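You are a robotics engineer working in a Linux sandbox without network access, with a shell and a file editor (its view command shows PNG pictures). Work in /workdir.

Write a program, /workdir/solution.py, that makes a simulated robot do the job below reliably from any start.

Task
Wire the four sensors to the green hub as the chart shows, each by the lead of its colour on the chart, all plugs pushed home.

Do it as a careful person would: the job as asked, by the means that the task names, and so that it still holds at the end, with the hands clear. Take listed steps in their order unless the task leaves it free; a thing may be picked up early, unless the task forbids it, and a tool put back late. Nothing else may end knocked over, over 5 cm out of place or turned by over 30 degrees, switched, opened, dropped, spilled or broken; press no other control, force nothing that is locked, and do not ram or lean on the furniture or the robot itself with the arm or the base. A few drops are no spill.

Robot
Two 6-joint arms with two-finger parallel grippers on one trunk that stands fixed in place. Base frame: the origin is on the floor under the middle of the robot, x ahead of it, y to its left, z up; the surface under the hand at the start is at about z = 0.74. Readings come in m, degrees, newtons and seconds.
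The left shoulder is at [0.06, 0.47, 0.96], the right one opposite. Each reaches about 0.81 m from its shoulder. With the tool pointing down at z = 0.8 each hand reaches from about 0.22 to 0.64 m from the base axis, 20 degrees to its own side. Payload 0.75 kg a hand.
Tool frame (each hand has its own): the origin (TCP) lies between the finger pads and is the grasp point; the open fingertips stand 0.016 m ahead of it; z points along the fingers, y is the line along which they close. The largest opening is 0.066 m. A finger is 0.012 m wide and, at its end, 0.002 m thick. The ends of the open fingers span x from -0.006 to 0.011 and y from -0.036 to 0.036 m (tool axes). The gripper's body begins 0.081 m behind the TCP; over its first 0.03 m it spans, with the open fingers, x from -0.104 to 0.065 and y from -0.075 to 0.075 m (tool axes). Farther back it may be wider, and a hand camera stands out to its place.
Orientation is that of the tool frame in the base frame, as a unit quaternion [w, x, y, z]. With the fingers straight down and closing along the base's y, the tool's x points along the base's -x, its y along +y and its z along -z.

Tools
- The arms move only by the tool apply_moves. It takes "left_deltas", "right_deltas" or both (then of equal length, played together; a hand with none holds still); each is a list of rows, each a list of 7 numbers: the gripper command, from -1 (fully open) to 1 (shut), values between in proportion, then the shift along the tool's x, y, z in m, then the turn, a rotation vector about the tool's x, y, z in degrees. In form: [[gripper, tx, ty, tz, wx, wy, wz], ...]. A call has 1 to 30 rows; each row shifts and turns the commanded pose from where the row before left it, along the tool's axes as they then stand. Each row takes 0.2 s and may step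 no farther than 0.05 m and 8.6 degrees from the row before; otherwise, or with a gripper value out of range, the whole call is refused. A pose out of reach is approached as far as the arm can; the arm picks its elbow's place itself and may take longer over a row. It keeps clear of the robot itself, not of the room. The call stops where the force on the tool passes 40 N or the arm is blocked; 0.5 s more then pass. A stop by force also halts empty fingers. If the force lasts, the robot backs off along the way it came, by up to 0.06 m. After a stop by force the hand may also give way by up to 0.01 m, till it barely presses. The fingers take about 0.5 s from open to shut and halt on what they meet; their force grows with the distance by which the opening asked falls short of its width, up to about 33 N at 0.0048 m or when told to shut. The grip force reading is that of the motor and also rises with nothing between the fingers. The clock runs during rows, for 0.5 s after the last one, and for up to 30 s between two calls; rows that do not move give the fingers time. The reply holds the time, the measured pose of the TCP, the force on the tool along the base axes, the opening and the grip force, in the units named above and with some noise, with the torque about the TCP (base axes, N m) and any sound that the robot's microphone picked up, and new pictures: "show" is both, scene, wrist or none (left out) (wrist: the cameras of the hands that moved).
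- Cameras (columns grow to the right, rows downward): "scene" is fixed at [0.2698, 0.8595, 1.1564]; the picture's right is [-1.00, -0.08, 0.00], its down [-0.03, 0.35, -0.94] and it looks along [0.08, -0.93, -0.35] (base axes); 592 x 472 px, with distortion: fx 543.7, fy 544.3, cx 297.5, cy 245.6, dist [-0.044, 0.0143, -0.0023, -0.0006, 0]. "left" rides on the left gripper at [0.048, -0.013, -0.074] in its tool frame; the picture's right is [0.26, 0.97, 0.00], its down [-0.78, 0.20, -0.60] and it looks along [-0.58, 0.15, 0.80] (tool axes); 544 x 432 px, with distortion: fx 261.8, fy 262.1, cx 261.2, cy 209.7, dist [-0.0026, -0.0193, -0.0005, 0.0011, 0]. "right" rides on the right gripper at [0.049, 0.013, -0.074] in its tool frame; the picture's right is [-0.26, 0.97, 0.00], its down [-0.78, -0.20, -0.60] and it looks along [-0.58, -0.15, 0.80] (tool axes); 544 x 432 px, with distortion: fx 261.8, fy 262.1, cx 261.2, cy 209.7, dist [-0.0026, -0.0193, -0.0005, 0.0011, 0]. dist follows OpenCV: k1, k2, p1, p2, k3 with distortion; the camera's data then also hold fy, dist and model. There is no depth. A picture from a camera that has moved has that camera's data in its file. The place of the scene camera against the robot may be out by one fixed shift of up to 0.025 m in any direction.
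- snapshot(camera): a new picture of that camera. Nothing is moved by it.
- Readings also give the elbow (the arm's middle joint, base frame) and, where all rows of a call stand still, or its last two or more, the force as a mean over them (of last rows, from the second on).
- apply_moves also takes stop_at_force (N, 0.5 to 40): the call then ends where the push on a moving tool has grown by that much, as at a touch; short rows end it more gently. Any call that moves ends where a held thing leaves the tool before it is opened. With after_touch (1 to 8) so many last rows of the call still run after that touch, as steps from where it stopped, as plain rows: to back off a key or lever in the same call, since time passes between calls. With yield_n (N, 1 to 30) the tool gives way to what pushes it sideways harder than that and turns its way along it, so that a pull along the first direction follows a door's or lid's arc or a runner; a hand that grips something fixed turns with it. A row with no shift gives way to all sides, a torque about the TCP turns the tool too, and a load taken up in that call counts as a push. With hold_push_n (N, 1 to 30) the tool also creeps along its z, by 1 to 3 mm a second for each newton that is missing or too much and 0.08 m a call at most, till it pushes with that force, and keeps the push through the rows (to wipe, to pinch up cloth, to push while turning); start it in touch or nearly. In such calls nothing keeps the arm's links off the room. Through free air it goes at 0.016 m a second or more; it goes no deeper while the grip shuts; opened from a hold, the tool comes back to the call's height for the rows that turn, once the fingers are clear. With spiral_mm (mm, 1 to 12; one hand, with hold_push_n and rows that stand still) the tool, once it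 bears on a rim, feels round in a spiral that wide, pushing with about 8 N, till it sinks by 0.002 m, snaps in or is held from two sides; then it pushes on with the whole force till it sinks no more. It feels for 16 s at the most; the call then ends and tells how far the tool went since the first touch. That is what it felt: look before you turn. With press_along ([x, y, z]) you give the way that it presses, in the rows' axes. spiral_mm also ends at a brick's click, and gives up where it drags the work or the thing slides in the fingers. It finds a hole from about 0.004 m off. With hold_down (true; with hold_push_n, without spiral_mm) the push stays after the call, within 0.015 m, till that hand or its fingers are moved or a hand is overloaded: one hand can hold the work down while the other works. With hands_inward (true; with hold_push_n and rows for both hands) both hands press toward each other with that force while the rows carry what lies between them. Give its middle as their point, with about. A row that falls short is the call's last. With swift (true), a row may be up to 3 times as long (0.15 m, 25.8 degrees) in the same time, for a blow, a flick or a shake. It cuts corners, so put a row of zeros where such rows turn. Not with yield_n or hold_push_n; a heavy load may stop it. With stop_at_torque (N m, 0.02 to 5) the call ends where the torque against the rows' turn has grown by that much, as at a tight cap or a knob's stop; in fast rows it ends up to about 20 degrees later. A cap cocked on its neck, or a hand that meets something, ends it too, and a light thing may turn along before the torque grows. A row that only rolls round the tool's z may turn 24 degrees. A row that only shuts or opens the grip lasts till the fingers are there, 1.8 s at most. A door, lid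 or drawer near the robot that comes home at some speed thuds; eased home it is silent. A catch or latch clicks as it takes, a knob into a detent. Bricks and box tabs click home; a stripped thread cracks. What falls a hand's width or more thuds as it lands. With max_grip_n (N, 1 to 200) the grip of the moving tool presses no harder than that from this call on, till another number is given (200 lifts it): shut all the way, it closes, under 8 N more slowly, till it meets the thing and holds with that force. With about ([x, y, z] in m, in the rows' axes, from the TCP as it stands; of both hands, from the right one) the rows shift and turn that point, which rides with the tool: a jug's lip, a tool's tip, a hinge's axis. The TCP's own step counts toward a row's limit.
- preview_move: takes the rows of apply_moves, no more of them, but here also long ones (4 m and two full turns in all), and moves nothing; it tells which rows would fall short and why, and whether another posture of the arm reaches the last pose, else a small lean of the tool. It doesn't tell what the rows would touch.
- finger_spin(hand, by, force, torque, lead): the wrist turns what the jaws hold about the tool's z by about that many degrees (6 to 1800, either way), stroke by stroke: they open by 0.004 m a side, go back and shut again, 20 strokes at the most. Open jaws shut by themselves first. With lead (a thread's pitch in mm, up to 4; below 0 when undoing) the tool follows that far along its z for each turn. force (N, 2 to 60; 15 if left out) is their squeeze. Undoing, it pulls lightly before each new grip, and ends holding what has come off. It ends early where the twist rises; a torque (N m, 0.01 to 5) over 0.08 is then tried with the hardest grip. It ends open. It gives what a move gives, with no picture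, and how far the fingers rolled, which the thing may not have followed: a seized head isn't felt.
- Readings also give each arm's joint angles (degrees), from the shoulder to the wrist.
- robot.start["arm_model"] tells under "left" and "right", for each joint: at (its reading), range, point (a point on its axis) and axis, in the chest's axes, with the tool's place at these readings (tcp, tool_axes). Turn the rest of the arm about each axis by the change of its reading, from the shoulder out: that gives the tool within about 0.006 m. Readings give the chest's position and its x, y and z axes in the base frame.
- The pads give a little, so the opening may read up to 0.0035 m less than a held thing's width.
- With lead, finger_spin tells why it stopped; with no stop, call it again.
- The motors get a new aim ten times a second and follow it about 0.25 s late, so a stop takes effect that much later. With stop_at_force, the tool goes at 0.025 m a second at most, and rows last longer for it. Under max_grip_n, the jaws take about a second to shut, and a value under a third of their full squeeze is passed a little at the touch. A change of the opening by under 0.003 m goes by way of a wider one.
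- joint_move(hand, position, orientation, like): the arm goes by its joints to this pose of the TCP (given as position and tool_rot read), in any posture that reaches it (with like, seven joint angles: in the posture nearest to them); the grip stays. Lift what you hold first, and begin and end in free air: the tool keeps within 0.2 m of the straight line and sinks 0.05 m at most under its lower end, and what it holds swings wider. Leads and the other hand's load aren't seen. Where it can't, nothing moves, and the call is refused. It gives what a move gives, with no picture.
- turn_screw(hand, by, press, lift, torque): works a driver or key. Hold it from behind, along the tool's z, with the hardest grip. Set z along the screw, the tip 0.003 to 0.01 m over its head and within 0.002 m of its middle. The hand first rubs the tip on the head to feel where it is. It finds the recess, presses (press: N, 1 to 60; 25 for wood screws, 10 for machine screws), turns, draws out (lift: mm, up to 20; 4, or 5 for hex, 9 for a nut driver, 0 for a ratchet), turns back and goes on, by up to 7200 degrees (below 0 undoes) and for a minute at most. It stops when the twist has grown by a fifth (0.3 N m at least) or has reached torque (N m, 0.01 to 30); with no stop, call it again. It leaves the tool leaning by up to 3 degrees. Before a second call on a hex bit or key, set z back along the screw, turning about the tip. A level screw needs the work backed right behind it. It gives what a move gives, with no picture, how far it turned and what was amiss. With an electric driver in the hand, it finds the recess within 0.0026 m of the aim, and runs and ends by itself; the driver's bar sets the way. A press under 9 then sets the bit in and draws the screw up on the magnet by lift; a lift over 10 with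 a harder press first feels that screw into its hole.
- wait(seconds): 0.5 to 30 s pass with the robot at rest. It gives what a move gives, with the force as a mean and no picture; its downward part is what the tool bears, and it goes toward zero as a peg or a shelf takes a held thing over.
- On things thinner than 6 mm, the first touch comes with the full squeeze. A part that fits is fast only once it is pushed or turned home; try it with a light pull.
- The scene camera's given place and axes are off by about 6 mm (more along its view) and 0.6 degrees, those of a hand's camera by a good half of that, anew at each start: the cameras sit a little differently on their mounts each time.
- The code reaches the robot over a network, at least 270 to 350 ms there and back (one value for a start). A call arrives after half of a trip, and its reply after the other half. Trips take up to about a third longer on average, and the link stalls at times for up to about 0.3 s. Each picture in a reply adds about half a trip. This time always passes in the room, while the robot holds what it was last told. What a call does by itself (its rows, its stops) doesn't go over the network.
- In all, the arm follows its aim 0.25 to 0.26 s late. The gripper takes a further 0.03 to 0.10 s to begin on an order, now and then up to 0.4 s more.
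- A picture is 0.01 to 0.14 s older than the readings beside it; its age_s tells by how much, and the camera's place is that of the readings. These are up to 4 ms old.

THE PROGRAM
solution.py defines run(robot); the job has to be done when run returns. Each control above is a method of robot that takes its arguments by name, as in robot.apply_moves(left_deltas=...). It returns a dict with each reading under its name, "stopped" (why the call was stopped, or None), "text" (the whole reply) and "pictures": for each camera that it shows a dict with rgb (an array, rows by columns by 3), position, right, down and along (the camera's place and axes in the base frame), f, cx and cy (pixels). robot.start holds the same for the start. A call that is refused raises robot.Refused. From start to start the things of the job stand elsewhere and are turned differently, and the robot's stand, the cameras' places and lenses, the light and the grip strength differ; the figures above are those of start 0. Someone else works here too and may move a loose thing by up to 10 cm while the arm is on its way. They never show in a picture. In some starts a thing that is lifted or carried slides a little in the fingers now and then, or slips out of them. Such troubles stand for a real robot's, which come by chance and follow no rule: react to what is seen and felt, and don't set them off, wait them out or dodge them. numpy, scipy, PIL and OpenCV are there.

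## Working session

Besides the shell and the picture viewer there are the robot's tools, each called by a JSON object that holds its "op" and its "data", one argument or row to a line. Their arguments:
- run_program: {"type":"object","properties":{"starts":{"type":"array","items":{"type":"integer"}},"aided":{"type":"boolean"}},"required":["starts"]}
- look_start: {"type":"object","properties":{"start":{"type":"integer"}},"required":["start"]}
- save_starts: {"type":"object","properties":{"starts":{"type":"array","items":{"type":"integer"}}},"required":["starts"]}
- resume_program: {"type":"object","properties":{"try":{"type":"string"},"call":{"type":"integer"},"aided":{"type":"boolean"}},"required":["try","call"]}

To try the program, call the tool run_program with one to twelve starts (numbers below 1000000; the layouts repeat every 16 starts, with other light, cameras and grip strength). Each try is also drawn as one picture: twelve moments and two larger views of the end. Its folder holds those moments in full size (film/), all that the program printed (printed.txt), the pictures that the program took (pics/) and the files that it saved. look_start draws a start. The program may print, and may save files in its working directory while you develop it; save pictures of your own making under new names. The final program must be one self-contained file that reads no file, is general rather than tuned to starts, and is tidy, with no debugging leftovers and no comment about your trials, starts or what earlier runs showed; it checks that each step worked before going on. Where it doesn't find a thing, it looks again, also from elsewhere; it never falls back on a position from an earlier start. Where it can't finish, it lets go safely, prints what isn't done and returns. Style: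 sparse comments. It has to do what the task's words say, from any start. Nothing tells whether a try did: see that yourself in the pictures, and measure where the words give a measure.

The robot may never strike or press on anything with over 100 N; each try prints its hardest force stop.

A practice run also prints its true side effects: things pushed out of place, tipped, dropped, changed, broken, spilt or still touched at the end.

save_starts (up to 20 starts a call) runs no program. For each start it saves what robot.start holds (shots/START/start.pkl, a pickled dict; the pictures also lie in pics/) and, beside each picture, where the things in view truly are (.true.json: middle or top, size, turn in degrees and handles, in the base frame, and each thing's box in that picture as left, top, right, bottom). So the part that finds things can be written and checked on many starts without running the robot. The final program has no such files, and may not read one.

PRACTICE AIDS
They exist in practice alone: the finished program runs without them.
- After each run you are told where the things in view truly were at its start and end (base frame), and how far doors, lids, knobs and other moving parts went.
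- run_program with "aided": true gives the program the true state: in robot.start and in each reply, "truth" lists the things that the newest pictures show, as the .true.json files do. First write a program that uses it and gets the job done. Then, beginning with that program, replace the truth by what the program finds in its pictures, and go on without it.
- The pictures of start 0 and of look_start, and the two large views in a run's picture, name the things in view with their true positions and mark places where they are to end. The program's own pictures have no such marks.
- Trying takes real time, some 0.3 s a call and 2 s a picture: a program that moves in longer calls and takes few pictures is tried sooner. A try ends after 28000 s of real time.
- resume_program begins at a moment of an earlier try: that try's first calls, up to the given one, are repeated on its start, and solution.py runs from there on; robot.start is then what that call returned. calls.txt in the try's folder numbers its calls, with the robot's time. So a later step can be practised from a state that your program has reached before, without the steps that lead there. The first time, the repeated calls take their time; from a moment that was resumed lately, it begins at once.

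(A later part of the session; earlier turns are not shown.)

{"op": "run_program", "data": {
  "starts": [0],
  "aided": true
}}

```text
start 0: the program ran to its end; ended at 68 s after 92 calls; force stops 0; side effects: none; picture: runs/011_start0/film.png
truly, at the start (base frame, m): pink lead middle [0.291, 0.34, 0.743]; pink plug middle [0.3, 0.204, 0.748], turned -167.0 degrees; pink plug middle [0.346, 0.216, 0.748], turned 26.0 degrees; teal lead middle [0.475, -0.114, 0.743]; teal plug middle [0.409, -0.006, 0.748], turned -143.0 degrees; teal plug middle [0.447, 0.023, 0.748], turned 38.0 degrees; yellow lead middle [0.375, 0.243, 0.743]; yellow plug middle [0.384, 0.107, 0.748], turned 16.0 degrees; yellow plug middle [0.43, 0.118, 0.748], turned 15.0 degrees; black lead middle [0.263, -0.176, 0.742]; black plug middle [0.305, -0.046, 0.747], turned -28.0 degrees; black plug middle [0.347, -0.069, 0.747], turned -28.0 degrees; trial cell middle [0.399, -0.454, 0.756], turned -90.0 degrees; wiring chart middle [0.748, -0.023, 0.873], turned -96.0 degrees
truly, at the end (base frame, m): pink lead middle [0.291, 0.34, 0.743]; pink plug middle [0.3, 0.204, 0.748], turned -167.0 degrees; pink plug middle [0.346, 0.216, 0.748], turned 26.0 degrees; teal lead middle [0.475, -0.114, 0.743]; teal plug middle [0.409, -0.006, 0.748], turned -143.0 degrees; teal plug middle [0.447, 0.023, 0.748], turned 38.0 degrees; yellow lead middle [0.375, 0.243, 0.743]; yellow plug middle [0.384, 0.107, 0.748], turned 16.0 degrees; yellow plug middle [0.43, 0.118, 0.748], turned 15.0 degrees; black lead middle [0.263, -0.176, 0.742]; black plug middle [0.305, -0.046, 0.747], turned -28.0 degrees; black plug middle [0.347, -0.069, 0.747], turned -28.0 degrees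; wiring chart middle [0.748, -0.023, 0.873], turned -96.0 degrees; trial cell middle [0.399, -0.454, 0.756], turned -90.0 degrees
truly, parts that move: sliding gripper head slides from 0 (shut) to 149 (open) mm: 0 at the start, 0 to 0 on the way, 0 at the end
(-0.05, 0.76, 90, 18, 0) 0.247 [ 0.172 -0.045  0.806]
(-0.05, 0.76, 90, 0, 0) 0.237 [ 0.162 -0.031  0.802]
(-0.05, 0.82, 90, 18, 0) 0.222 [ 0.147 -0.045  0.866]
(-0.05, 0.88, 90, 18, 0) 0.104 [ 0.029 -0.045  0.926]
(-0.05, 0.76, 90, 18, -10) 0.226 [ 0.157 -0.081  0.8  ]
(-0.05, 0.76, 90, 18, -18) 0.222 [ 0.159 -0.081  0.81 ]
(-0.05, 0.76, 90, 10, -26) 0.211 [ 0.158 -0.077  0.821]
(-0.05, 0.76, 0, 0, 0) 0.201 [ 0.136 -0.09   0.841]
(-0.05, 0.76, 0, 18, 0) 0.262 [ 0.175 -0.09   0.817]
(-0.05, 0.76, 45, 18, 0) 0.255 [ 0.164 -0.035  0.828]
(-0.05, 0.76, 135, 18, 0) 0.222 [ 0.149 -0.019  0.869]
(-0.2, 0.76, 90, 18, 0) 0.247 [ 0.172 -0.195  0.806]
(-0.05, 0.76, 170, 10, 0) 0.201 [ 0.108 -0.064  0.858]
right hand would fall short: row 2 (row 2: the arm would meet the robot's body; short by 0.005 m and 0.0 degrees; no clear posture reaches the last pose from here; it does with the tool turned by [-8.0, 12.0, 2.0] degrees about the base axes)
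right hand would fall short: row 2 (row 2: the arm would meet the robot's body; short by 0.005 m and 0.0 degrees; no clear posture reaches the last pose from here; it does with the tool turned by [-8.
```

```bash
cd /workdir; ls; ls src dev; wc -l src/*.py dev/*.py; cat dev/build.sh; cat src/00_head.py src/10_view.py
```

```text
dev
out
pics
runs
shots
solution.py
src
start0
dev:
G.pkl
base.py
build.sh
cal3.py
cal4.py
calib.py
calib2.py
cam.py
dbg.py
kin.py
lag.py
lib.py
montage.py
rec.py
show.py

src:
00_head.py
10_view.py
20_rail.py
22_fingers.py
25_plug.py
30_arm.py
35_hand.py
38_grip.py
39_bench.py
40_job.py
   54 src/00_head.py
   74 src/10_view.py
  142 src/20_rail.py
   51 src/22_fingers.py
  138 src/25_plug.py
   95 src/30_arm.py
  155 src/35_hand.py
   55 src/38_grip.py
   85 src/39_bench.py
  397 src/40_job.py
   43 dev/base.py
   32 dev/cal3.py
   43 dev/cal4.py
   34 dev/calib.py
   90 dev/calib2.py
   26 dev/cam.py
   60 dev/dbg.py
   30 dev/kin.py
   19 dev/lag.py
   10 dev/lib.py
   14 dev/montage.py
   12 dev/rec.py
   17 dev/show.py
 1676 total
#!/bin/bash
cd /workdir; cat src/*.py "$@" > solution.py
import cv2
import numpy as np
from scipy.ndimage import map_coordinates
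from scipy.optimize import least_squares
from scipy.spatial.transform import Rotation as Rot

EX, EY, EZ = np.eye(3)
TABLE_Z = 0.74


def unit(v):
    return v / (np.linalg.norm(v, axis=-1, keepdims=True) + 1e-12)


def turn(axis, degrees):
    return Rot.from_rotvec(np.asarray(axis) * np.radians(degrees)).as_matrix()


def rotvec(R):
    return Rot.from_matrix(R).as_rotvec()


def frame(R=np.eye(3), p=(0, 0, 0)):
    T = np.eye(4)
    T[:3, :3], T[:3, 3] = R, p
    return T


def inv(T):
    return frame(T[:3, :3].T, -T[:3, :3].T @ T[:3, 3])


def apply(T, P):
    return np.asarray(P) @ T[:3, :3].T + T[:3, 3]


def step(x):
    """The frame of a shift x[:3] and a rotation vector x[3:]."""
    return frame(Rot.from_rotvec(x[3:]).as_matrix(), x[:3])


def gap(A, B):
    """Shift and rotation vector from frame A to frame B, in A's axes."""
    D = inv(A) @ B
    return np.r_[D[:3, 3], rotvec(D[:3, :3])]


def heading(v):
    return np.degrees(np.arctan2(v[1], v[0]))


def wrap(degrees):
    return (degrees + 180) % 360 - 180


# ---------------------------------------------------------------- pictures

HUES = {'orange': (12, 15), 'yellow': (46, 13), 'green': (142, 22),
        'teal': (183, 15), 'blue': (221, 16), 'pink': (322, 24)}


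class View:
    """A picture and its camera. T takes camera axes (right, down, along) to the base frame."""

    def __init__(self, pic):
        rgb = np.asarray(pic['rgb'], np.float32)
        self.h, self.w = rgb.shape[:2]
        axes = np.column_stack([pic['right'], pic['down'], pic['along']])
        self.T = frame(Rot.from_matrix(axes).as_matrix(), pic['position'])
        self.K = np.array([[pic['f'], 0, pic['cx']], [0, pic.get('fy', pic['f']), pic['cy']], [0, 0, 1.0]])
        self.dist = np.array(pic.get('dist', np.zeros(5)), float)
        flat = rgb[::3, ::3].reshape(-1, 3)
        hi, lo = flat.max(1), flat.min(1)
        grey = flat[(hi > 70) & (hi < 245) & (hi - lo < 0.22 * hi)]
        if len(grey) > 200:
            rgb = rgb / np.median(grey / grey.mean(1, keepdims=True), axis=0).astype(np.float32)
        self.light = np.median(grey[:, 1]) if len(grey) > 200 else 130.0
        self.rgb = cv2.GaussianBlur(rgb, (0, 0), 0.7)
        self.lo, self.hi = self.rgb.min(2), self.rgb.max(2)
        hsv = cv2.cvtColor(self.rgb, cv2.COLOR_RGB2HSV)
        self.hue, self.sat = hsv[..., 0], hsv[..., 1]
        self.masks = {}

    def mask(self, colour):
        """How well each pixel fits a colour, from 0 to 1."""
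        if colour not in self.masks:
            if colour == 'black':
                m = ramp(self.hi / np.clip(self.light, 100, 150), 0.66, 0.46) * ramp(self.hi - self.lo, 26, 16)
            elif colour == 'grey':
                m = ramp(self.hi, 50, 70) * ramp(self.sat, 0.3, 0.2)
            else:
                hue, width = HUES[colour]
                m = (ramp(np.abs(wrap(self.hue - hue)), width + 5, width - 3)
                     * ramp(self.sat, 0.2, 0.36) * ramp(self.hi - self.lo, 12, 24))
            self.masks[colour] = m.astype(np.float32)
        return self.masks[colour]

    def project(self, P, T=None):
        T = self.T if T is None else T
        C = (np.asarray(P) - T[:3, 3]) @ T[:3, :3]
        z = np.maximum(C[..., 2], 1e-4)
        x, y = np.clip(C[..., 0] / z, -3, 3), np.clip(C[..., 1] / z, -3, 3)
        k1, k2, p1, p2, k3 = self.dist
        r2 = np.minimum(x * x + y * y, 2.2)
        g = 1 + r2 * (k1 + r2 * (k2 + r2 * k3))
        u = x * g + 2 * p1 * x * y + p2 * (r2 + 2 * x * x)
        v = y * g + p1 * (r2 + 2 * y * y) + 2 * p2 * x * y
        return np.stack([self.K[0, 0] * u + self.K[0, 2], self.K[1, 1] * v + self.K[1, 2]], -1)

    def rays(self, uv):
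        n = cv2.undistortPoints(np.asarray(uv, float).reshape(-1, 1, 2), self.K, self.dist)[:, 0]
        return np.c_[n, np.ones(len(n))] @ self.T[:3, :3].T

    def on_level(self, uv, z):
        d = self.rays(uv)
        return self.T[:3, 3] + d * ((z - self.T[2, 3]) / np.minimum(d[:, 2], -1e-3))[:, None]

    def inside(self, uv, margin=2):
        return ((uv >= margin) & (uv <= [self.w - 1 - margin, self.h - 1 - margin])).all(-1)


def ramp(x, zero, one):
    return np.clip((x - zero) / (one - zero), 0, 1)


def sample(image, uv, order=1):
    return map_coordinates(image, [uv[..., 1], uv[..., 0]], order=order, mode='constant')
```

```bash
cd /workdir; cat src/20_rail.py src/22_fingers.py
```

```text
# ---------------------------------------------------------------- the rail
# The bench frame lies on the table under the middle of the hub's face: x into the sockets, z up.

SOCKET_Z = 0.0427
PORTS = {1: 0.063, 2: 0.021, 3: -0.021, 4: -0.063}
SENSORS = {'black': 0.255, 'blue': 0.155, 'orange': -0.155, 'grey': -0.255}
HUB_TOP, SENSOR_TOP = 0.0362, 0.0342
BOX_COLOURS = ['green'] + list(SENSORS)
HOLE = -1


def rail_edges():
    """Points on the edges of labels and socket rings: place, way to the bright side, face normal, box."""
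    rows = []

    def label(centre, a, b, half_a, half_b, face, box):
        for u, v, hu, hv in ((a, b, half_a, half_b), (b, a, half_b, half_a)):
            for s in (-1, 1):
                for t in np.linspace(-0.8, 0.8, 10 if hv > 0.02 else 5):
                    rows.append(np.r_[centre + s * hu * u + t * hv * v, -s * u, face, box])

    def ring(y, box):
        for x, radius, s, kind in ((-0.001, 0.0108, -1, box), (-0.001, 0.0081, 1, box), (0, 0.0043, 1, HOLE)):
            for a in np.linspace(0, 2 * np.pi, 16, endpoint=False):
                d = np.cos(a) * EY + np.sin(a) * EZ
                rows.append(np.r_[[x, y, 0] + radius * d, s * d, -EX, kind])

    for y in PORTS.values():
        label(np.array([0, y, 0.0229]), EY, EZ, 0.0092, 0.0082, -EX, 0)
        label(np.array([0.0132, y, HUB_TOP]), EY, EX, 0.0092, 0.0096, EZ, 0)
        ring(y, 0)
    for box, y in enumerate(SENSORS.values(), 1):
        label(np.array([0, y, 0.0219]), EY, EZ, 0.0252, 0.0072, -EX, box)
        label(np.array([0.0133, y, SENSOR_TOP]), EY, EX, 0.0252, 0.0076, EZ, box)
        ring(y, box)
    rows = np.array(rows)
    return rows[:, :3] + SOCKET_Z * EZ, rows[:, 3:6], rows[:, 6:9], rows[:, 9].astype(int)


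EDGE_P, EDGE_N, EDGE_FACE, EDGE_BOX = rail_edges()


def rail_guess(views):
    """Coarse rail frame from the colours of the boxes, searched over the whole bench."""
    boxes = {'green': (0, 0.088), 'blue': (SENSORS['blue'], 0.026), 'orange': (SENSORS['orange'], 0.026)}
    probes = []
    for colour, (y, half) in boxes.items():
        ys = y + np.linspace(-0.85, 0.85, 9 if half > 0.05 else 3) * half
        P = [(x, v, z) for v in ys for x, z in ((0, -0.018), (0, 0.01), (0.002, 0.035), (0.028, 0.036), (0.046, 0.036))]
        P += [(x, y + s * (half + 0.022), z) for s in (-1, 1) for x, z in ((0.01, 0.036), (0.04, 0.036))]
        P += [(x, v, z) for v in ys for x, z in ((-0.012, -0.034), (0.068, 0.036))]
        weight = np.r_[np.ones(5 * len(ys)), np.full(4, -1.0), np.full(2 * len(ys), -1.0)]
        probes.append((colour, np.array(P), weight / np.sqrt(len(ys))))
    maps = [{c: cv2.GaussianBlur(v.mask(c), (0, 0), 2.5) for c in boxes} for v in views]

    def best(xs, ys, yaws):
        grid = np.stack(np.meshgrid(xs, ys, [TABLE_Z + SOCKET_Z]), -1).reshape(-1, 1, 3)
        found = []
        for yaw in yaws:
            score = sum(sample(m[c], v.project(grid + P @ turn(EZ, yaw).T), 0) @ w
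                        for v, m in zip(views, maps) for c, P, w in probes)
            found.append((score.max(), *grid[score.argmax(), 0, :2], yaw))
        return max(found)

    _, x, y, yaw = best(np.arange(0.38, 0.70, 0.012), np.arange(-0.28, 0.28, 0.012), np.arange(-28, 29, 4))
    near = np.linspace(-1, 1, 9)
    _, x, y, yaw = best(x + 0.012 * near, y + 0.012 * near, yaw + 4 * near)
    return frame(turn(EZ, yaw), [x, y, TABLE_Z])


def fit_rail(view, T0, reach=14, wide=False):
    """The camera's pose in the rail frame from the label and ring edges, starting at T0.

    Returns the pose, its information matrix (camera axes) and the edge points that fit; or None.
    """
    C = apply(inv(T0), EDGE_P)
    uv = view.project(EDGE_P, T0)
    facing = -(unit(EDGE_P - T0[:3, 3]) * EDGE_FACE).sum(1)
    seen = (C[:, 2] > 0.03) & view.inside(uv, -reach) & (facing > 0.25) & (facing > 1.5 * C[:, 2])
    seen &= ((EDGE_BOX != HOLE) | (C[:, 2] < 0.22 * facing)) & (wide | (sample(view.clear, uv, 0) > 0))
    if seen.sum() < 20:
        return None
    P, N, F, box, uv = EDGE_P[seen], EDGE_N[seen], EDGE_FACE[seen], EDGE_BOX[seen], uv[seen]
    n = unit(view.project(P + 1e-4 * np.cross(N, F), T0) - uv) @ [[0, 1], [-1, 0]]
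    n *= np.sign(((view.project(P + 1e-4 * N, T0) - uv) * n).sum(1))[:, None]
    level = np.log(view.lo + 25)

    def strength(at, order=1, base=1.0):
        """Contrast across the edge at pixels (point, trial, 2), where its dark side has the box's colour."""
        m = base * n[:, None]
        rise = sample(level, at + m, order) - sample(level, at - m, order)
        for b, colour in enumerate(BOX_COLOURS):
            k = box == b
            rise[k] *= 0.15 + 0.85 * sample(view.mask(colour), at[k] - m[k] - n[k, None], 0)
            rise[k] *= 2.0 if colour == 'grey' else 1
        return rise * view.inside(at, 3)

    shifts = np.stack(np.meshgrid(*[np.arange(-reach, reach + 1, 2.0)] * 2), -1).reshape(-1, 2)
    nearness = 1 - 0.15 * (shifts ** 2).sum(1) / reach ** 2
    middle, trials = uv[view.inside(uv, -reach)].mean(0), []
    for zoom in (0.92, 0.96, 1, 1.04, 1.08) if wide else (0.975, 1, 1.025):
        for roll in (-5, -2.5, 0, 2.5, 5) if wide else (-1.5, 0, 1.5):
            at = middle + zoom * (uv - middle) @ turn(EZ, roll)[:2, :2]
            score = np.clip(strength(at[:, None] + shifts, 0, 1.5) - 0.08, 0, 0.4).sum(0) * nearness
            trials.append((score.max(), at + shifts[score.argmax()]))

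    def refine(at):
        prior = np.r_[[0.012] * 3, [0.05] * 3]
        x = np.zeros(6)
        for span in (4, 3, 3, 2, 1.5, 1.5):
            ts = np.arange(-span, span + 0.01, 0.5)
            g = strength(at[:, None] + n[:, None] * ts[:, None])
            k = np.argmax(np.minimum(g, 0.5) * (1 - 0.4 * (ts / span) ** 2), axis=1)
            e = at + n * ts[k, None]
            fine = np.arange(-1.5, 1.51, 0.25)
            line = e[:, None] + n[:, None] * fine[:, None]
            rise = sample(view.lo, line + 0.8 * n[:, None]) - sample(view.lo, line - 0.8 * n[:, None])
            w = np.maximum(rise - 0.75 * rise.max(1, keepdims=True), 0) + 1e-9
            e = e + n * (w @ fine / w.sum(1))[:, None]
            ok = (g[np.arange(len(k)), k] > 0.12) & (rise[:, 1:-1].max(1) > rise[:, [0, -1]].max(1))
            if ok.sum() < 15:
                return 0, None
            x, info = robust_fit(lambda x: ((view.project(P[ok], T0 @ step(x)) - e[ok]) * n[ok]).sum(1),
                                 x, prior, span / 4)
            at = view.project(P, T0 @ step(x))
        ok &= np.abs(((at - e) * n).sum(1)) < 0.7
        return ok.sum(), (T0 @ step(x), info, np.flatnonzero(seen)[ok])

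    trials.sort(key=lambda t: -t[0])
    return max((refine(at) for _, at in trials[:3 if wide else 2]), key=lambda r: r[0])[1]


def robust_fit(misfit, x, prior, scale, rounds=3):
    """Gauss-Newton on pixel misfits with Cauchy weights and a zero-mean prior. Gives x and its information."""
    for _ in range(rounds):
        r = misfit(x)
        J = np.stack([(misfit(x + d) - r) / 1e-3 for d in np.diag(1e-3 * prior)], 1)
        JW = J.T / (1 + (r / scale) ** 2) / (2 * scale) ** 2
        x = x - prior * np.linalg.solve(JW @ J + np.eye(len(x)), JW @ r + x / prior)
    return x, JW @ J / np.outer(prior, prior)



# ---------------------------------------------------------------- the fingers
# Tool frame points of a finger: x, distance outward from its pad, z.

FINGER_TIP = np.array([(0.0133, 0.0093, -0.005), (0.0093, -0.0002, 0.016), (-0.0009, -0.0003, 0.016),
                       (-0.0163, 0.0036, -0.03)])
FINGER_PARTS = (np.vstack([FINGER_TIP, [(0.018, 0.003, -0.024), (0.018, 0.018, -0.024)]]),
                np.array([(x, y, z) for x, z in ((-0.017, -0.03), (0.018, -0.028), (0.021, -0.045), (-0.022, -0.068),
                                                 (0.012, -0.068)) for y in (0.004, 0.042)]))


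def finger_points(P, side, width):
    return np.asarray(P) * [1, side, 1] + [0, side * width / 2, 0]


def fit_mount(view, mount, width):
    """The camera's true place on the gripper, from the outline of the open fingertips; or None."""
    P, along = [], []
    for side in (-1, 1):
        corners = finger_points(FINGER_TIP, side, width)
        for a, b, count in zip(corners, corners[1:], (12, 6, 16)):
            P += [a + (b - a) * t for t in np.linspace(0.15, 0.85, count)]
            along += [side * unit(b - a)] * count
    P = np.array(P)
    n = unit(view.project(P + 1e-4 * np.array(along), mount) - view.project(P, mount)) @ [[0, 1], [-1, 0]]
    level = np.log(view.hi + 10)
    shifts = np.stack(np.meshgrid(*[np.arange(-0.009, 0.0091, 0.001)] * 3), -1).reshape(-1, 1, 3)
    uv = view.project(P - shifts @ mount[:3, :3].T, mount)
    score = np.clip(sample(level, uv + 2.5 * n, 0) - sample(level, uv - 2.5 * n, 0), 0, 0.7).sum(1)
    x = np.r_[shifts[score.argmax(), 0], 0, 0, 0]
    for span in (4, 3, 2):
        at, ts = view.project(P, mount @ step(x)), np.arange(-span, span + 0.01, 0.25)
        line = at[:, None] + n[:, None] * ts[:, None]
        rise = sample(view.hi, line + n[:, None]) - sample(view.hi, line - n[:, None])
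        w = np.maximum(rise - 0.7 * rise.max(1, keepdims=True), 0) + 1e-9
        e, ok = at + n * (w @ ts / w.sum(1))[:, None], rise.max(1) > 15
        x, _ = robust_fit(lambda x: ((view.project(P, mount @ step(x)) - e) * n).sum(1) * ok,
                          x, np.r_[[0.003] * 3, [0.005] * 3], span / 4)
    ok &= np.abs(((view.project(P, mount @ step(x)) - e) * n).sum(1)) < 1
    return mount @ step(x) if ok.mean() > 0.6 else None


def finger_free(view, mount, width):
    """1 where the fingers don't cover the picture."""
    clear = np.ones((view.h, view.w), np.float32)
    for side in (-1, 1):
        for part in FINGER_PARTS:
            uv = view.project(finger_points(part, side, width), mount)
            cv2.fillConvexPoly(clear, cv2.convexHull(np.round(np.clip(uv, -2000, 2000)).astype(np.int32)), 0)
    return clear
```

```bash
cd /workdir; cat src/25_plug.py src/30_arm.py
```

```text
# ---------------------------------------------------------------- plugs
# Plug frame: origin in the middle of the coloured body, x toward the pin. Profiles are (x, radius).

RADIUS, TIP, SHOULDER = 0.0075, 0.0343, 0.0243
BODY = ((0.0131, 0.0072), (0.0121, RADIUS), (-0.0114, RADIUS), (-0.0133, 0.0062))
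RELIEF = ((-0.0133, 0.005), (-0.0227, 0.0031))
COLLAR = ((SHOULDER, 0.0062), (SHOULDER - 0.001, 0.0072), (0.0133, 0.0072))
PIN = ((TIP, 0.0026), (TIP - 0.0012, 0.0037), (SHOULDER, 0.0037))


def plug_frame(p, axis):
    x = unit(np.asarray(axis, float))
    y = unit(np.cross(EZ, x))
    return frame(np.column_stack([x, y, np.cross(x, y)]), p)


def outline(view, T, profile, spacing=2.5):
    """Points round a part's outline: plug frame places, outward picture normals, and the polygon."""
    a = np.linspace(0, 2 * np.pi, 40, endpoint=False)
    P = np.vstack([np.c_[np.full(len(a), x), r * np.cos(a), r * np.sin(a)] for x, r in profile])
    uv = view.project(apply(T, P)).astype(np.float32)
    k = cv2.convexHull(uv, returnPoints=False)[:, 0]
    k = np.r_[k, k[0]]
    sides = np.diff(uv[k], axis=0)
    run = np.r_[0, np.cumsum(np.linalg.norm(sides, axis=1) + 1e-6)]
    s = np.arange(0, run[-1], max(spacing, run[-1] / 90))
    i = np.searchsorted(run, s, side='right') - 1
    t = ((s - run[i]) / (run[i + 1] - run[i]))[:, None]
    n = unit(sides[i] @ [[0, -1], [1, 0]])
    n *= np.sign(((uv[k[i]] - uv.mean(0)) * n).sum(1))[:, None]
    return P[k[i]] * (1 - t) + P[k[i + 1]] * t, n, uv[k]


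def within(polygon, uv, margin=0.0):
    return np.array([cv2.pointPolygonTest(polygon, (float(u), float(v)), True) > -margin for u, v in uv], bool)


def fit_plug(view, colour, T0, spread, held=False, spans=(5, 3, 2, 2)):
    """Refines a plug's frame from its coloured outline. Gives it and the share of the outline that fits."""
    if colour == 'black':
        tint, fine = -0.8 * np.log(view.hi + 15), -view.hi
    else:
        fine = (view.hi - view.lo) * ramp(np.abs(wrap(view.hue - HUES[colour][0])), 40, 20)
        tint = np.sqrt(fine + 10) / 10
    T, x = T0, np.zeros(7)
    for span in spans:
        (Pb, nb, body), (Pr, nr, relief) = outline(view, T, BODY), outline(view, T, RELIEF)
        kb = ~within(relief, view.project(apply(T, Pb)), 1) & ~(held & (np.abs(Pb[:, 0]) < 0.009))
        kr = ~within(body, view.project(apply(T, Pr)), 1) & (Pr[:, 0] > -0.022)
        P, n = np.vstack([Pb[kb], Pr[kr]]), np.vstack([nb[kb], nr[kr]])
        at = view.project(apply(T, P))
        ts = np.arange(-span, span + 0.01, 0.25)
        line = at[:, None] + n[:, None] * ts[:, None]
        g, drop = (sample(image, line - n[:, None]) - sample(image, line + n[:, None]) for image in (tint, fine))
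        g *= ramp(sample(view.mask(colour), line - 2.5 * n[:, None]), 0, 0.4)
        if not held:
            g *= sample(view.clear, line, 0)
        k = np.argmax(g * (1 - 0.3 * (ts / span) ** 2), axis=1)
        drop *= np.abs(ts - ts[k, None]) < 1.6
        w = np.maximum(drop - 0.75 * drop.max(1, keepdims=True), 0) + 1e-9
        ok, e = g[np.arange(len(k)), k] > 0.1, at + n * (w @ ts / w.sum(1))[:, None]
        if ok.sum() < 8:
            return T0, 0.0
        # x[6]: light and blur make an outline seem to swell or shrink all round
        x, _ = robust_fit(lambda x: ((view.project(apply(T0 @ step(x[:6]), P[ok])) - e[ok]) * n[ok]).sum(1) + x[6],
                          x, np.r_[spread, 0.3], span / 3)
        T = T0 @ step(x[:6])
    miss = np.abs(((view.project(apply(T, P)) - e) * n).sum(1) + x[6])
    return T, float(np.mean(ok & (miss < 1.3)))


def plug_seeds(view, colour, allowed):
    """Table places where a patch of the colour is about as thick as a plug."""
    patches = (view.mask(colour) * view.clear > 0.5).astype(np.uint8)
    contours, tree = cv2.findContours(patches, cv2.RETR_CCOMP, cv2.CHAIN_APPROX_SIMPLE)
    for contour, links in zip(contours, tree[0] if contours else ()):
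        if links[3] >= 0 and min(cv2.minAreaRect(contour)[1]) < 16:
            cv2.drawContours(patches, [contour], 0, 1, -1)
    thick = cv2.distanceTransform(patches, cv2.DIST_L2, 5)
    rows, cols = np.nonzero((thick >= 2.5) & (thick >= cv2.dilate(thick, np.ones((5, 5)))))
    if not len(rows):
        return []
    spots = view.on_level(np.c_[cols, rows], RADIUS)
    size = thick[rows, cols] * apply(inv(view.T), spots)[:, 2] / view.K[0, 0]
    keep = (size > 0.0036) & (size < 0.017) & allowed(spots)
    seeds = []
    for p in spots[keep][np.argsort(np.abs(size[keep] - RADIUS))]:
        if all(np.linalg.norm(p - s) > 0.007 for s in seeds):
            seeds.append(p)
    return seeds[:40]


# Probes round a plug: x, y, weight, and which way the body's near or far end hides them.
PROBES = np.array([(x, y, 1.0 if y else 0.5, 0) for x in (-0.01, -0.004, 0.004, 0.01) for y in (-0.0055, 0, 0.0055)]
                  + [(x, 0, 1.2, -1) for x in (-0.016, -0.02, -0.026)]
                  + [(0.018, y, -1.5, 1) for y in (-0.004, 0, 0.004)] + [(0.025, 0, -1.5, 1)]
                  + [(x, y, -0.6, 0) for x in (-0.008, 0, 0.008) for y in (-0.0105, 0.0105)]
                  + [(-0.021, y, -0.8, -1) for y in (-0.007, 0.007)])


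def find_plugs(view, colour, allowed):
    """Plugs of a colour that lie on the table where allowed(points) holds: a list of (score, frame)."""
    smooth = view.mask(colour)
    if colour == 'black':
        smooth = ramp(view.hi / np.clip(view.light, 100, 150), 0.62, 0.34) * ramp(view.hi - view.lo, 26, 16)
    smooth = cv2.GaussianBlur(smooth * view.clear, (0, 0), 0.8)
    yaws = np.radians(np.arange(0, 360, 10))
    axis = np.c_[np.cos(yaws), np.sin(yaws), 0 * yaws][:, None]
    along, across = (g.reshape(-1, 1) for g in np.meshgrid(np.arange(-9, 10, 3) / 1000, np.arange(-4.5, 5, 1.5) / 1000))
    shifts = along * axis + across * np.cross(EZ, axis)
    x, y, weight, end = PROBES.T
    found = []
    for seed in plug_seeds(view, colour, allowed):
        sight = unit(seed - view.T[:3, 3])
        lean = np.minimum(np.abs(axis @ sight), 0.9)
        probes = (x + end * RADIUS * lean / np.sqrt(1 - lean ** 2))[..., None] * axis + y[:, None] * unit(np.cross(axis, sight))
        uv = view.project(seed + shifts[:, :, None] + probes[:, None])
        scores = sample(smooth, uv, 0) @ weight / weight[weight > 0].sum()
        i, k = np.unravel_index(scores.argmax(), scores.shape)
        if scores[i, k] < 0.4:
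            continue
        T, share = fit_plug(view, colour, plug_frame(seed + shifts[i, k], axis[i, 0]), (0.004, 0.004, 0.001, 1e-4, 0.03, 0.2))
        metal = apply(T, [(x, y, z) for x in (0.017, 0.021) for y, z in ((-0.004, 0.005), (0, 0.006), (0.004, 0.005))])
        if share > 0.35 and sample(view.clear * (1 - smooth), view.project(metal), 0).mean() > 0.4:
            found.append((scores[i, k] + share, T))
    plugs = []
    for score, T in sorted(found, key=lambda f: -f[0]):
        if all(np.linalg.norm(T[:3, 3] - U[:3, 3]) > 0.0125 for _, U in plugs):
            plugs.append((score, T))
    return plugs


def hide_plug(view, T):
    """Takes a plug's silhouette out of the picture's clear part."""
    if apply(inv(view.T), T[:3, 3])[2] > 0.05:
        hull = outline(view, T, ((TIP + 0.001, 0.005), (SHOULDER, 0.009), (-0.014, 0.009), (-0.025, 0.005)))[2]
        cv2.fillConvexPoly(view.clear, np.round(hull).astype(np.int32), 0)

# ---------------------------------------------------------------- the arms

DOWN = np.diag([-1.0, 1, -1])
OPEN = 0.066


def pose(p, yaw=0.0, pitch=0.0, roll=0.0):
    """Tool frame: fingers down, camera behind; pitch tips the fingers ahead, roll leans the wrist to the left."""
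    return frame(turn(EZ, yaw) @ turn(EX, -roll) @ turn(EY, -pitch) @ DOWN, p)


class Arm:
    """Kinematics and commands of one arm, in the base frame as its motors read it."""

    def __init__(self, robot, side):
        self.robot, self.side, self.sign = robot, side, 1 if side == 'left' else -1
        start = robot.start
        model = start['arm_model'][side]
        self.used = [i for i, a in enumerate(model['axis']) if np.linalg.norm(a) > 0.5]
        chest = frame(np.array(start['chest axes']).T, start['chest position'])
        self.at = np.array(model['at'])[self.used]
        self.low, self.high = np.array(model['range'])[self.used].T
        self.axes = unit(np.array(model['axis'])[self.used] @ chest[:3, :3].T)
        self.points = apply(chest, np.array(model['point'])[self.used])
        self.home = chest @ frame(Rot.from_matrix(np.array(model['tool_axes']).T).as_matrix(), model['tcp'])
        self.cross = np.array([np.cross(np.eye(3), a) for a in self.axes])
        self.heard = ''
        self.read(start)
        self.cmd = self.q.copy()
        self.opening = self.width
        self.mount = inv(self.chain(self.q)[0]) @ View(start['pictures'][side]).T

    def chain(self, q):
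        """Tool frame, joint axes and points on them at joint angles q."""
        a = np.radians(q - self.at)[:, None, None]
        turns = np.eye(3) + np.sin(a) * self.cross + (1 - np.cos(a)) * self.cross @ self.cross
        R, t, axes, points = np.eye(3), np.zeros(3), np.empty((6, 3)), np.empty((6, 3))
        for i, (o, M) in enumerate(zip(self.points, turns)):
            axes[i], points[i] = R @ self.axes[i], R @ o + t
            t, R = t + R @ (o - M @ o), R @ M
        return frame(R, t) @ self.home, axes, points

    def solve(self, goal, q, model=None):
        """Joint angles near q that put the tool at goal, or None."""
        q = np.array(q, float)
        for _ in range(30):
            T, axes, points = (model or self.chain)(q)
            e = np.r_[goal[:3, 3] - T[:3, 3], 0.2 * rotvec(goal[:3, :3] @ T[:3, :3].T)]
            if np.abs(e).max() < 2e-5:
                return q
            J = np.vstack([np.cross(axes, T[:3, 3] - points).T, 0.2 * axes.T])
            d = np.degrees(np.linalg.solve(J.T @ J + 1e-6 * np.eye(6), J.T @ e))
            q = np.clip(q + d * min(1, 25 / np.abs(d).max()), self.low, self.high)
        return None

    def read(self, reply):
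        s = self.side
        w, x, y, z = reply[s + '_tool_rot']
        T = frame(Rot.from_quat([x, y, z, w]).as_matrix(), reply[s + '_position'])
        coarse = np.array(reply[s + '_joint angles'])[self.used]
        fine = self.solve(T, coarse)
        self.q = coarse if fine is None or np.abs(fine - coarse).max() > 1 else fine
        self.force = np.array(reply[s + '_wrist_force'])
        self.width = reply[s + '_grip_width']
        self.reply = reply
        self.heard += str(reply.get('heard', ''))

    def drive(self, path=(), hold=1, ease=True, **options):
        """Sends the commanded joints through the given angles. False if the robot stopped short."""
        qs = [self.cmd]
        for q in path:
            qs += list(np.linspace(qs[-1], q, int(np.abs(q - qs[-1]).max() / 4) + 2)[1:])
        Ts = [self.chain(q)[0] for q in qs]
        gaps = np.reshape([gap(A, B) for A, B in zip(Ts, Ts[1:])], (-1, 2, 3))
        run = np.r_[0, np.cumsum((np.linalg.norm(gaps, axis=2) / [0.04, 0.12]).max(1) + 1e-6)]
        # Slowing to the end keeps the joints from coasting past their usual lag.
        marks, stride = [run[-1]], 0.025 if ease else 0.2
        while marks[0] > 1.3 * stride:
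            marks.insert(0, marks[0] - min(stride, max(0.3, 0.55 * marks[0])))
            stride = min(2.2 * stride, 0.9) if ease else stride
        grip, rows, T0 = float(np.clip(1 - 2 * self.opening / OPEN, -1, 1)), [], Ts[0]
        for mark in marks if path else ():
            T = self.chain(np.array([np.interp(mark, run, column) for column in np.transpose(qs)]))[0]
            d, T0 = gap(T0, T), T
            rows.append([grip, *map(float, d[:3]), *map(float, np.degrees(d[3:]))])
        rows += [[grip, 0, 0, 0, 0, 0, 0]] * hold
        for i in range(0, len(rows), 30):
            last = options if i + 30 >= len(rows) else {}
            self.read(self.robot.apply_moves(**{self.side + '_deltas': rows[i:i + 30]}, **last))
            if self.reply['stopped'] or 'out of reach' in self.reply['text']:
                self.cmd = self.q.copy()
                return False
        self.cmd = qs[-1]
        return True
```

```bash
cd /workdir; cat src/35_hand.py src/38_grip.py src/39_bench.py
```

```text
class Trouble(Exception):
    """A step that did not work."""


class Hand(Arm):
    """An arm that knows where its tool truly is on the bench, from what its camera has seen of the rail."""

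    # Unknowns: joint zeros, camera mount (shift, turn), base on the bench (x, y, z, yaw).
    SPREAD = np.r_[0.01, 0.006, 0.008, 0.04, 0.04, 0.05, [0.0007] * 3, [0.004] * 3, 0.02, 0.02, 0.004, 0.04]
    SCATTER = np.r_[[0.001] * 3, [0.005] * 3]
    # A joint trails its command by BIAS + SLACK (degrees) while it turns up, by BIAS - SLACK while it turns down.
    BIAS = np.array([0, -0.6, 0.05, -0.2, -0.2, 0])
    SLACK = np.array([0.15, 1.2, 0.45, 0.35, 0.25, 0.4])
    STIFFNESS = np.array([150, 300, 380, 50, 100, 30])

    def __init__(self, robot, side, bench):
        super().__init__(robot, side)
        self.base0 = inv(bench)
        self.lens, self.gauged = self.mount, False
        self.sights, self.held = [], None
        self.bias, self.way = self.BIAS.copy(), np.zeros(6)
        self.adopt(np.zeros(len(self.SPREAD)))
        self.gauge(View(robot.start['pictures'][side]))

    def gauge(self, view):
        lens = fit_mount(view, self.mount, self.width)
        if lens is not None:
            self.lens, self.gauged = lens, True
            self.adopt(self.errors)

    def adopt(self, x):
        self.errors = x
        self.zeros = np.degrees(x[:6])
        self.eye = self.lens @ step(x[6:12])
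        self.base = step(np.r_[x[12:15], 0, 0, x[15]]) @ self.base0
        self.local = np.eye(4)

    def true_chain(self, q):
        T, axes, points = self.chain(q + self.zeros)
        B = self.local @ self.base
        return B @ T, axes @ B[:3, :3].T, apply(B, points)

    def tool(self):
        return self.true_chain(self.q)[0]

    def learn(self, q, T, info):
        weight = np.linalg.inv(np.linalg.inv(info + np.eye(6)) + np.diag(self.SCATTER ** 2))
        self.sights = self.sights[:12] + self.sights[12:][-15:] + [(q, inv(T), np.linalg.cholesky(weight).T)]

        def misfit(x):
            self.adopt(x)
            D = np.array([Ti @ self.base @ self.chain(q + self.zeros)[0] @ self.eye for q, Ti, _ in self.sights])
            d = np.c_[D[:, :3, 3], rotvec(D[:, :3, :3])]
            return np.r_[np.concatenate([s[2] @ e for s, e in zip(self.sights, d)]), x / self.SPREAD]

        self.adopt(least_squares(misfit, self.errors, x_scale=self.SPREAD, loss='soft_l1', f_scale=2, max_nfev=6).x)

    def see(self, learn=True):
        """The newest picture of this hand, placed on the bench by the rail where it shows."""
        if self.side not in (self.reply.get('pictures') or {}):
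            self.drive(show='wrist')
        view = View(self.reply['pictures'][self.side])
        if not self.gauged and self.width > 0.06:
            self.gauge(view)
        q = self.solve(view.T @ inv(self.mount), self.q)
        if q is not None and np.abs(q - self.q).max() < 1:
            self.q = q
        view.T = self.tool() @ self.eye
        free = finger_free(view, self.lens, self.width)
        view.clear = free.copy()
        if self.held is not None:
            hide_plug(view, self.tool() @ self.held)
        rough = len(self.sights) < 2
        fit = fit_rail(view, view.T, 36 if rough else 12, rough)
        view.anchored = fit is not None and len(fit[2]) >= (100 if rough else 28)
        if view.anchored and len(fit[2]) < 60:
            view.anchored = np.abs(view.project(EDGE_P[fit[2]], fit[0]) - view.project(EDGE_P[fit[2]])).mean() < 4
        if view.anchored:
            T, info, view.edges = fit
            self.local = np.eye(4)
            if learn:
                self.learn(self.q, T, info)
            guess = self.tool() @ self.eye
            view.T = guess @ step(np.linalg.solve(info + np.diag(1 / self.SCATTER ** 2), info @ gap(guess, T)))
            self.local = view.T @ inv(guess)
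        view.clear = free
        return view

    def joints(self, T, q=None):
        """Joint angles for the tool pose T, sought from q or from the usual posture; None if out of reach."""
        if q is None:
            waist = -self.sign * heading(T[:3, 3] - apply(self.base, self.points[0]))
            q = np.array([waist, 30, 90, 0, 45, waist + self.sign * self.angles(T)[0]])
        q = self.solve(T, np.clip(q, self.low, self.high), self.true_chain)
        return None if q is None or self.room(q) < 0 else q

    def angles(self, T):
        """Yaw, pitch and roll of a tool pose, with the yaw in the range through which the wrist turns."""
        yaw, roll, pitch = Rot.from_matrix(T[:3, :3] @ DOWN).as_euler('ZXY', degrees=True)
        return np.array([wrap(yaw + 45 * self.sign) - 45 * self.sign, -pitch, -roll])

    def room(self, q):
        """Degrees left before a joint's end or a stretched elbow or wrist."""
        return min((q - self.low).min() - 3, (self.high - q).min() - 3, q[2] - 20, q[4] - 5)

    def route(self, poses):
        """Joint angles along the way through the poses: a straight one where the arm can follow it."""
        q, path = self.q, []
        for A, B in zip((self.tool(), *poses), poses):
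            shift, swing = B[:3, 3] - A[:3, 3], self.angles(B) - self.angles(A)
            n = int(max(np.linalg.norm(shift) / 0.02, np.abs(swing).max() / 6)) + 1
            for t in np.arange(1, n + 1) / n:
                found = self.joints(pose(A[:3, 3] + t * shift, *(self.angles(A) + t * swing)), q)
                if found is not None:
                    path.append(q := found)
        if found is None:
            path.append(self.joints(poses[-1]))
        if path[-1] is None:
            raise Trouble(f'the {self.side} hand cannot reach {poses[-1][:3, 3].round(3)}')
        return path

    def go(self, *poses, free=True, **options):
        """Moves the tool through the poses, commanding each joint as far ahead as it trails."""
        q0, orders = self.q, []
        for q in self.route(poses):
            self.way = np.where(np.abs(q - q0) > 0.03, np.sign(q - q0), self.way)
            orders += [p + self.bias + self.way * self.SLACK for p in ((q,) if orders else (q0, q))]
            q0 = q
        if not self.drive(orders, **options):
            raise Trouble(f'the {self.side} hand was stopped: {self.reply["stopped"]}')
        if free:
            gain = 1.0 if len(orders) > 5 else 0.6
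            self.bias = np.clip(self.bias + gain * (q0 - self.q), self.BIAS - 1.2, self.BIAS + 1.2)

    def brace(self, T):
        """Takes up each joint's slack for a slow move toward T."""
        q = self.solve(T, self.q, self.true_chain)
        if q is not None:
            self.way = np.where(np.abs(q - self.q) > 0.2, np.sign(q - self.q), self.way)

    def press(self, T, force, point, **options):
        """Commands the pose T and, beyond it, as much as the soft joints need to exert force at point."""
        q = self.solve(T, self.q, self.true_chain)
        if q is None:
            raise Trouble(f'the {self.side} hand cannot reach {T[:3, 3].round(3)}')
        _, axes, points = self.true_chain(q)
        torque = np.cross(axes, point - points) @ force
        goal = q + self.bias + self.way * self.SLACK + np.degrees(torque / self.STIFFNESS)
        return self.drive([np.clip(goal, self.low + 0.5, self.high - 0.5)], ease=False, **options)

    def grasp(self, opening, **options):
        self.opening = opening
        return self.drive(hold=4, **options)


# ---------------------------------------------------------------- ways to hold a plug

LEADS = ('yellow', 'pink', 'teal', 'black')
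HOME_X = 0.010
ROLLS = (0, 10, -10, 18, -18, 26, -26)
PITCHES = (18, 10, 26, 2)
# Finger sections (z, least x, most x, thickness) and corners of the gripper's body, in the tool frame.
FINGER = np.array([(-0.08, -0.022, 0.015, 0.042), (-0.036, -0.018, 0.021, 0.042), (-0.03, -0.0163, 0.018, 0.02),
                   (-0.005, -0.008, 0.0133, 0.0093), (0.016, -0.001, 0.0093, 0.002)])
FINGER_SKIN = np.array([(a + t * (b - a), y, z) for z in np.r_[np.arange(0.016, -0.08, -0.0065)]
                        for a, b, y in [[np.interp(z, FINGER[:, 0], FINGER[:, i]) for i in (1, 2, 3)]]
                        for t in (0, 0.5, 1)])
GRIPPER_BODY = np.array([(x, s * y, -0.081) for x, y in ((0.065, 0.04), (0.03, 0.075), (-0.03, 0.075), (-0.104, 0.03))
                         for s in (-1, 0, 1)])
# Boxes on the bench: least and most x, y, z.
RAIL_BOXES = ([(0, 0.055, -0.092, 0.092, 0, 0.079), (-0.012, 0.07, -0.31, 0.31, -1, 0.005)]
              + [(0, 0.055, y - 0.028, y + 0.028, 0, 0.077) for y in SENSORS.values()]
              + [(0.015, 0.045, y - 0.015, y + 0.015, 0, 0.094) for y in SENSORS.values()])


def clearance(T, opening, seated):
    """Least distance from the gripper at T to the rail and to the plugs seated at the given y."""
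    boxes = np.array(RAIL_BOXES + [(-0.05, 0, y - 0.008, y + 0.008, 0.034, 0.051) for y in seated])
    P = apply(T, np.vstack([finger_points(FINGER_SKIN, s, opening) for s in (-1, 1)] + [GRIPPER_BODY]))[:, None]
    d = np.maximum(boxes[:, ::2] - P, P - boxes[:, 1::2])
    return (np.linalg.norm(np.maximum(d, 0), axis=2) + np.minimum(d.max(2), 0)).min()


class Grip:
    """A way to take a plug off the table, with the lowest fingertip corner just above it."""

    def __init__(self, pitch, roll, along=0.0, opening=0.026):
        self.pitch, self.roll, self.along, self.opening = pitch, roll, along, opening
        p, r = np.radians([pitch, roll])
        tips = 0.0008 + 0.0051 * abs(np.sin(p)) * np.cos(r) + RADIUS * abs(np.sin(r))
        self.depth = (RADIUS - tips) / (np.cos(p) * np.cos(r))
        self.held = frame(turn(EY, pitch) @ DOWN, [0.0042, 0, 0.016 - self.depth]) @ frame(p=[-along, 0, 0])

    def tool(self, plug):
        return plug @ frame(turn(EX, -self.roll)) @ inv(self.held)


def socket_pose(y, x, roll=0.0, lift=0.0):
    """Frame of a plug in line with the socket at y, with its tip at x."""
    return frame(turn(EX, -roll), [x - TIP, y, SOCKET_Z + lift])


def shifted(T, x=0.0, y=0.0, z=0.0):
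    return frame(p=[x, y, z]) @ T


def level(plug):
    return plug_frame([plug[0, 3], plug[1, 3], RADIUS], [plug[0, 0], plug[1, 0], 0])


# ---------------------------------------------------------------- what lies on the bench

class Bench:
    """What the cameras have shown of the loose plugs and of the cables round them."""

    CELL, CORNER, SHAPE = 0.002, np.array([-0.40, -0.46]), (200, 460)

    def __init__(self):
        self.loose = {colour: [] for colour in LEADS}
        self.seated, self.view = {}, None
        rows, cols = np.indices(self.SHAPE)
        self.cells = np.dstack([self.CORNER[0] + rows * self.CELL, self.CORNER[1] + cols * self.CELL,
                                np.full(self.SHAPE, 0.003)])
        self.cables = np.zeros(self.SHAPE, np.float32)

    def missing(self, colour):
        return 2 - list(self.seated.values()).count(colour)

    def note(self, view, colours=LEADS):
        """Takes in a picture: the plugs in it, and the absence of those that it should show."""
        self.view = view
        for y in self.seated:
            hide_plug(view, socket_pose(y, HOME_X))

        def plain(P, reach):
            depth = apply(inv(view.T), P)[..., 2]
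            return (depth > 0.04) & (depth < reach) & (sample(view.clear, view.project(P), 0) > 0)

        def allowed(P):
            return (P[:, 0] > -0.38) & (P[:, 0] < -0.008) & (np.abs(P[:, 1]) < 0.5) & plain(P, 0.4)

        for colour in colours:
            if not self.missing(colour):
                self.loose[colour] = []
                continue
            found = [Plug(colour, T, score, view) for score, T in find_plugs(view, colour, allowed) if score > 1.35]
            kept = []
            for old in self.loose[colour]:
                twin = min(found, key=old.distance, default=None)
                if twin and old.distance(twin) < 0.016:
                    twin.fails = old.fails
                    if old.trust > twin.trust and twin.range > 0.22:
                        twin.T, twin.trust = old.T, old.trust
                    continue
                old.trust -= 0.45 * plain(apply(old.T, np.outer([-0.03, 0, 0.03], EX)), 0.28).all()
                if old.trust > 0.7:
                    kept.append(old)
            self.loose[colour] = sorted(found + kept, key=lambda p: -p.trust)[:self.missing(colour) + 1]
        dark = ramp(view.hi / np.clip(view.light, 100, 150), 0.42, 0.34)
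        paint = np.max([view.mask(colour) * (dark if colour == 'black' else 1) for colour in LEADS], 0)
        self.cables = np.where(plain(self.cells, 0.25), sample(paint, view.project(self.cells)), self.cables)

    def plugs(self):
        return [p for colour in LEADS for p in self.loose[colour][:self.missing(colour)]]

    def forget(self, plug):
        """Drops a plug from memory, and doubts the place of the other end of its lead."""
        self.loose[plug.colour] = [p for p in self.loose[plug.colour] if p is not plug]
        for p in self.loose[plug.colour]:
            p.trust = min(p.trust, 1.1) if p.view is not self.view else p.trust

    def clutter(self, P):
        """How much of the table at these points is covered by leads."""
        return float(sample(self.cables, (P[:, 1::-1] - self.CORNER[::-1]) / self.CELL).mean())

    def crowding(self, P, but):
        """Least distance from these points to the surface of another loose plug."""
        gaps = [1.0]
        for other in self.plugs():
            if other is not but:
                Q = apply(inv(other.T), P)
                gaps.append(np.hypot(Q[:, 0] - np.clip(Q[:, 0], -0.012, 0.026), np.hypot(Q[:, 1], Q[:, 2])).min() - RADIUS)
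        return min(gaps)


class Plug:
    def __init__(self, colour, T, score, view):
        self.colour, self.T, self.view, self.fails = colour, T, view, 0
        self.range = np.linalg.norm(T[:3, 3] - view.T[:3, 3])
        self.trust = score - self.range

    def distance(self, other):
        return np.linalg.norm(self.T[:2, 3] - other.T[:2, 3])
```

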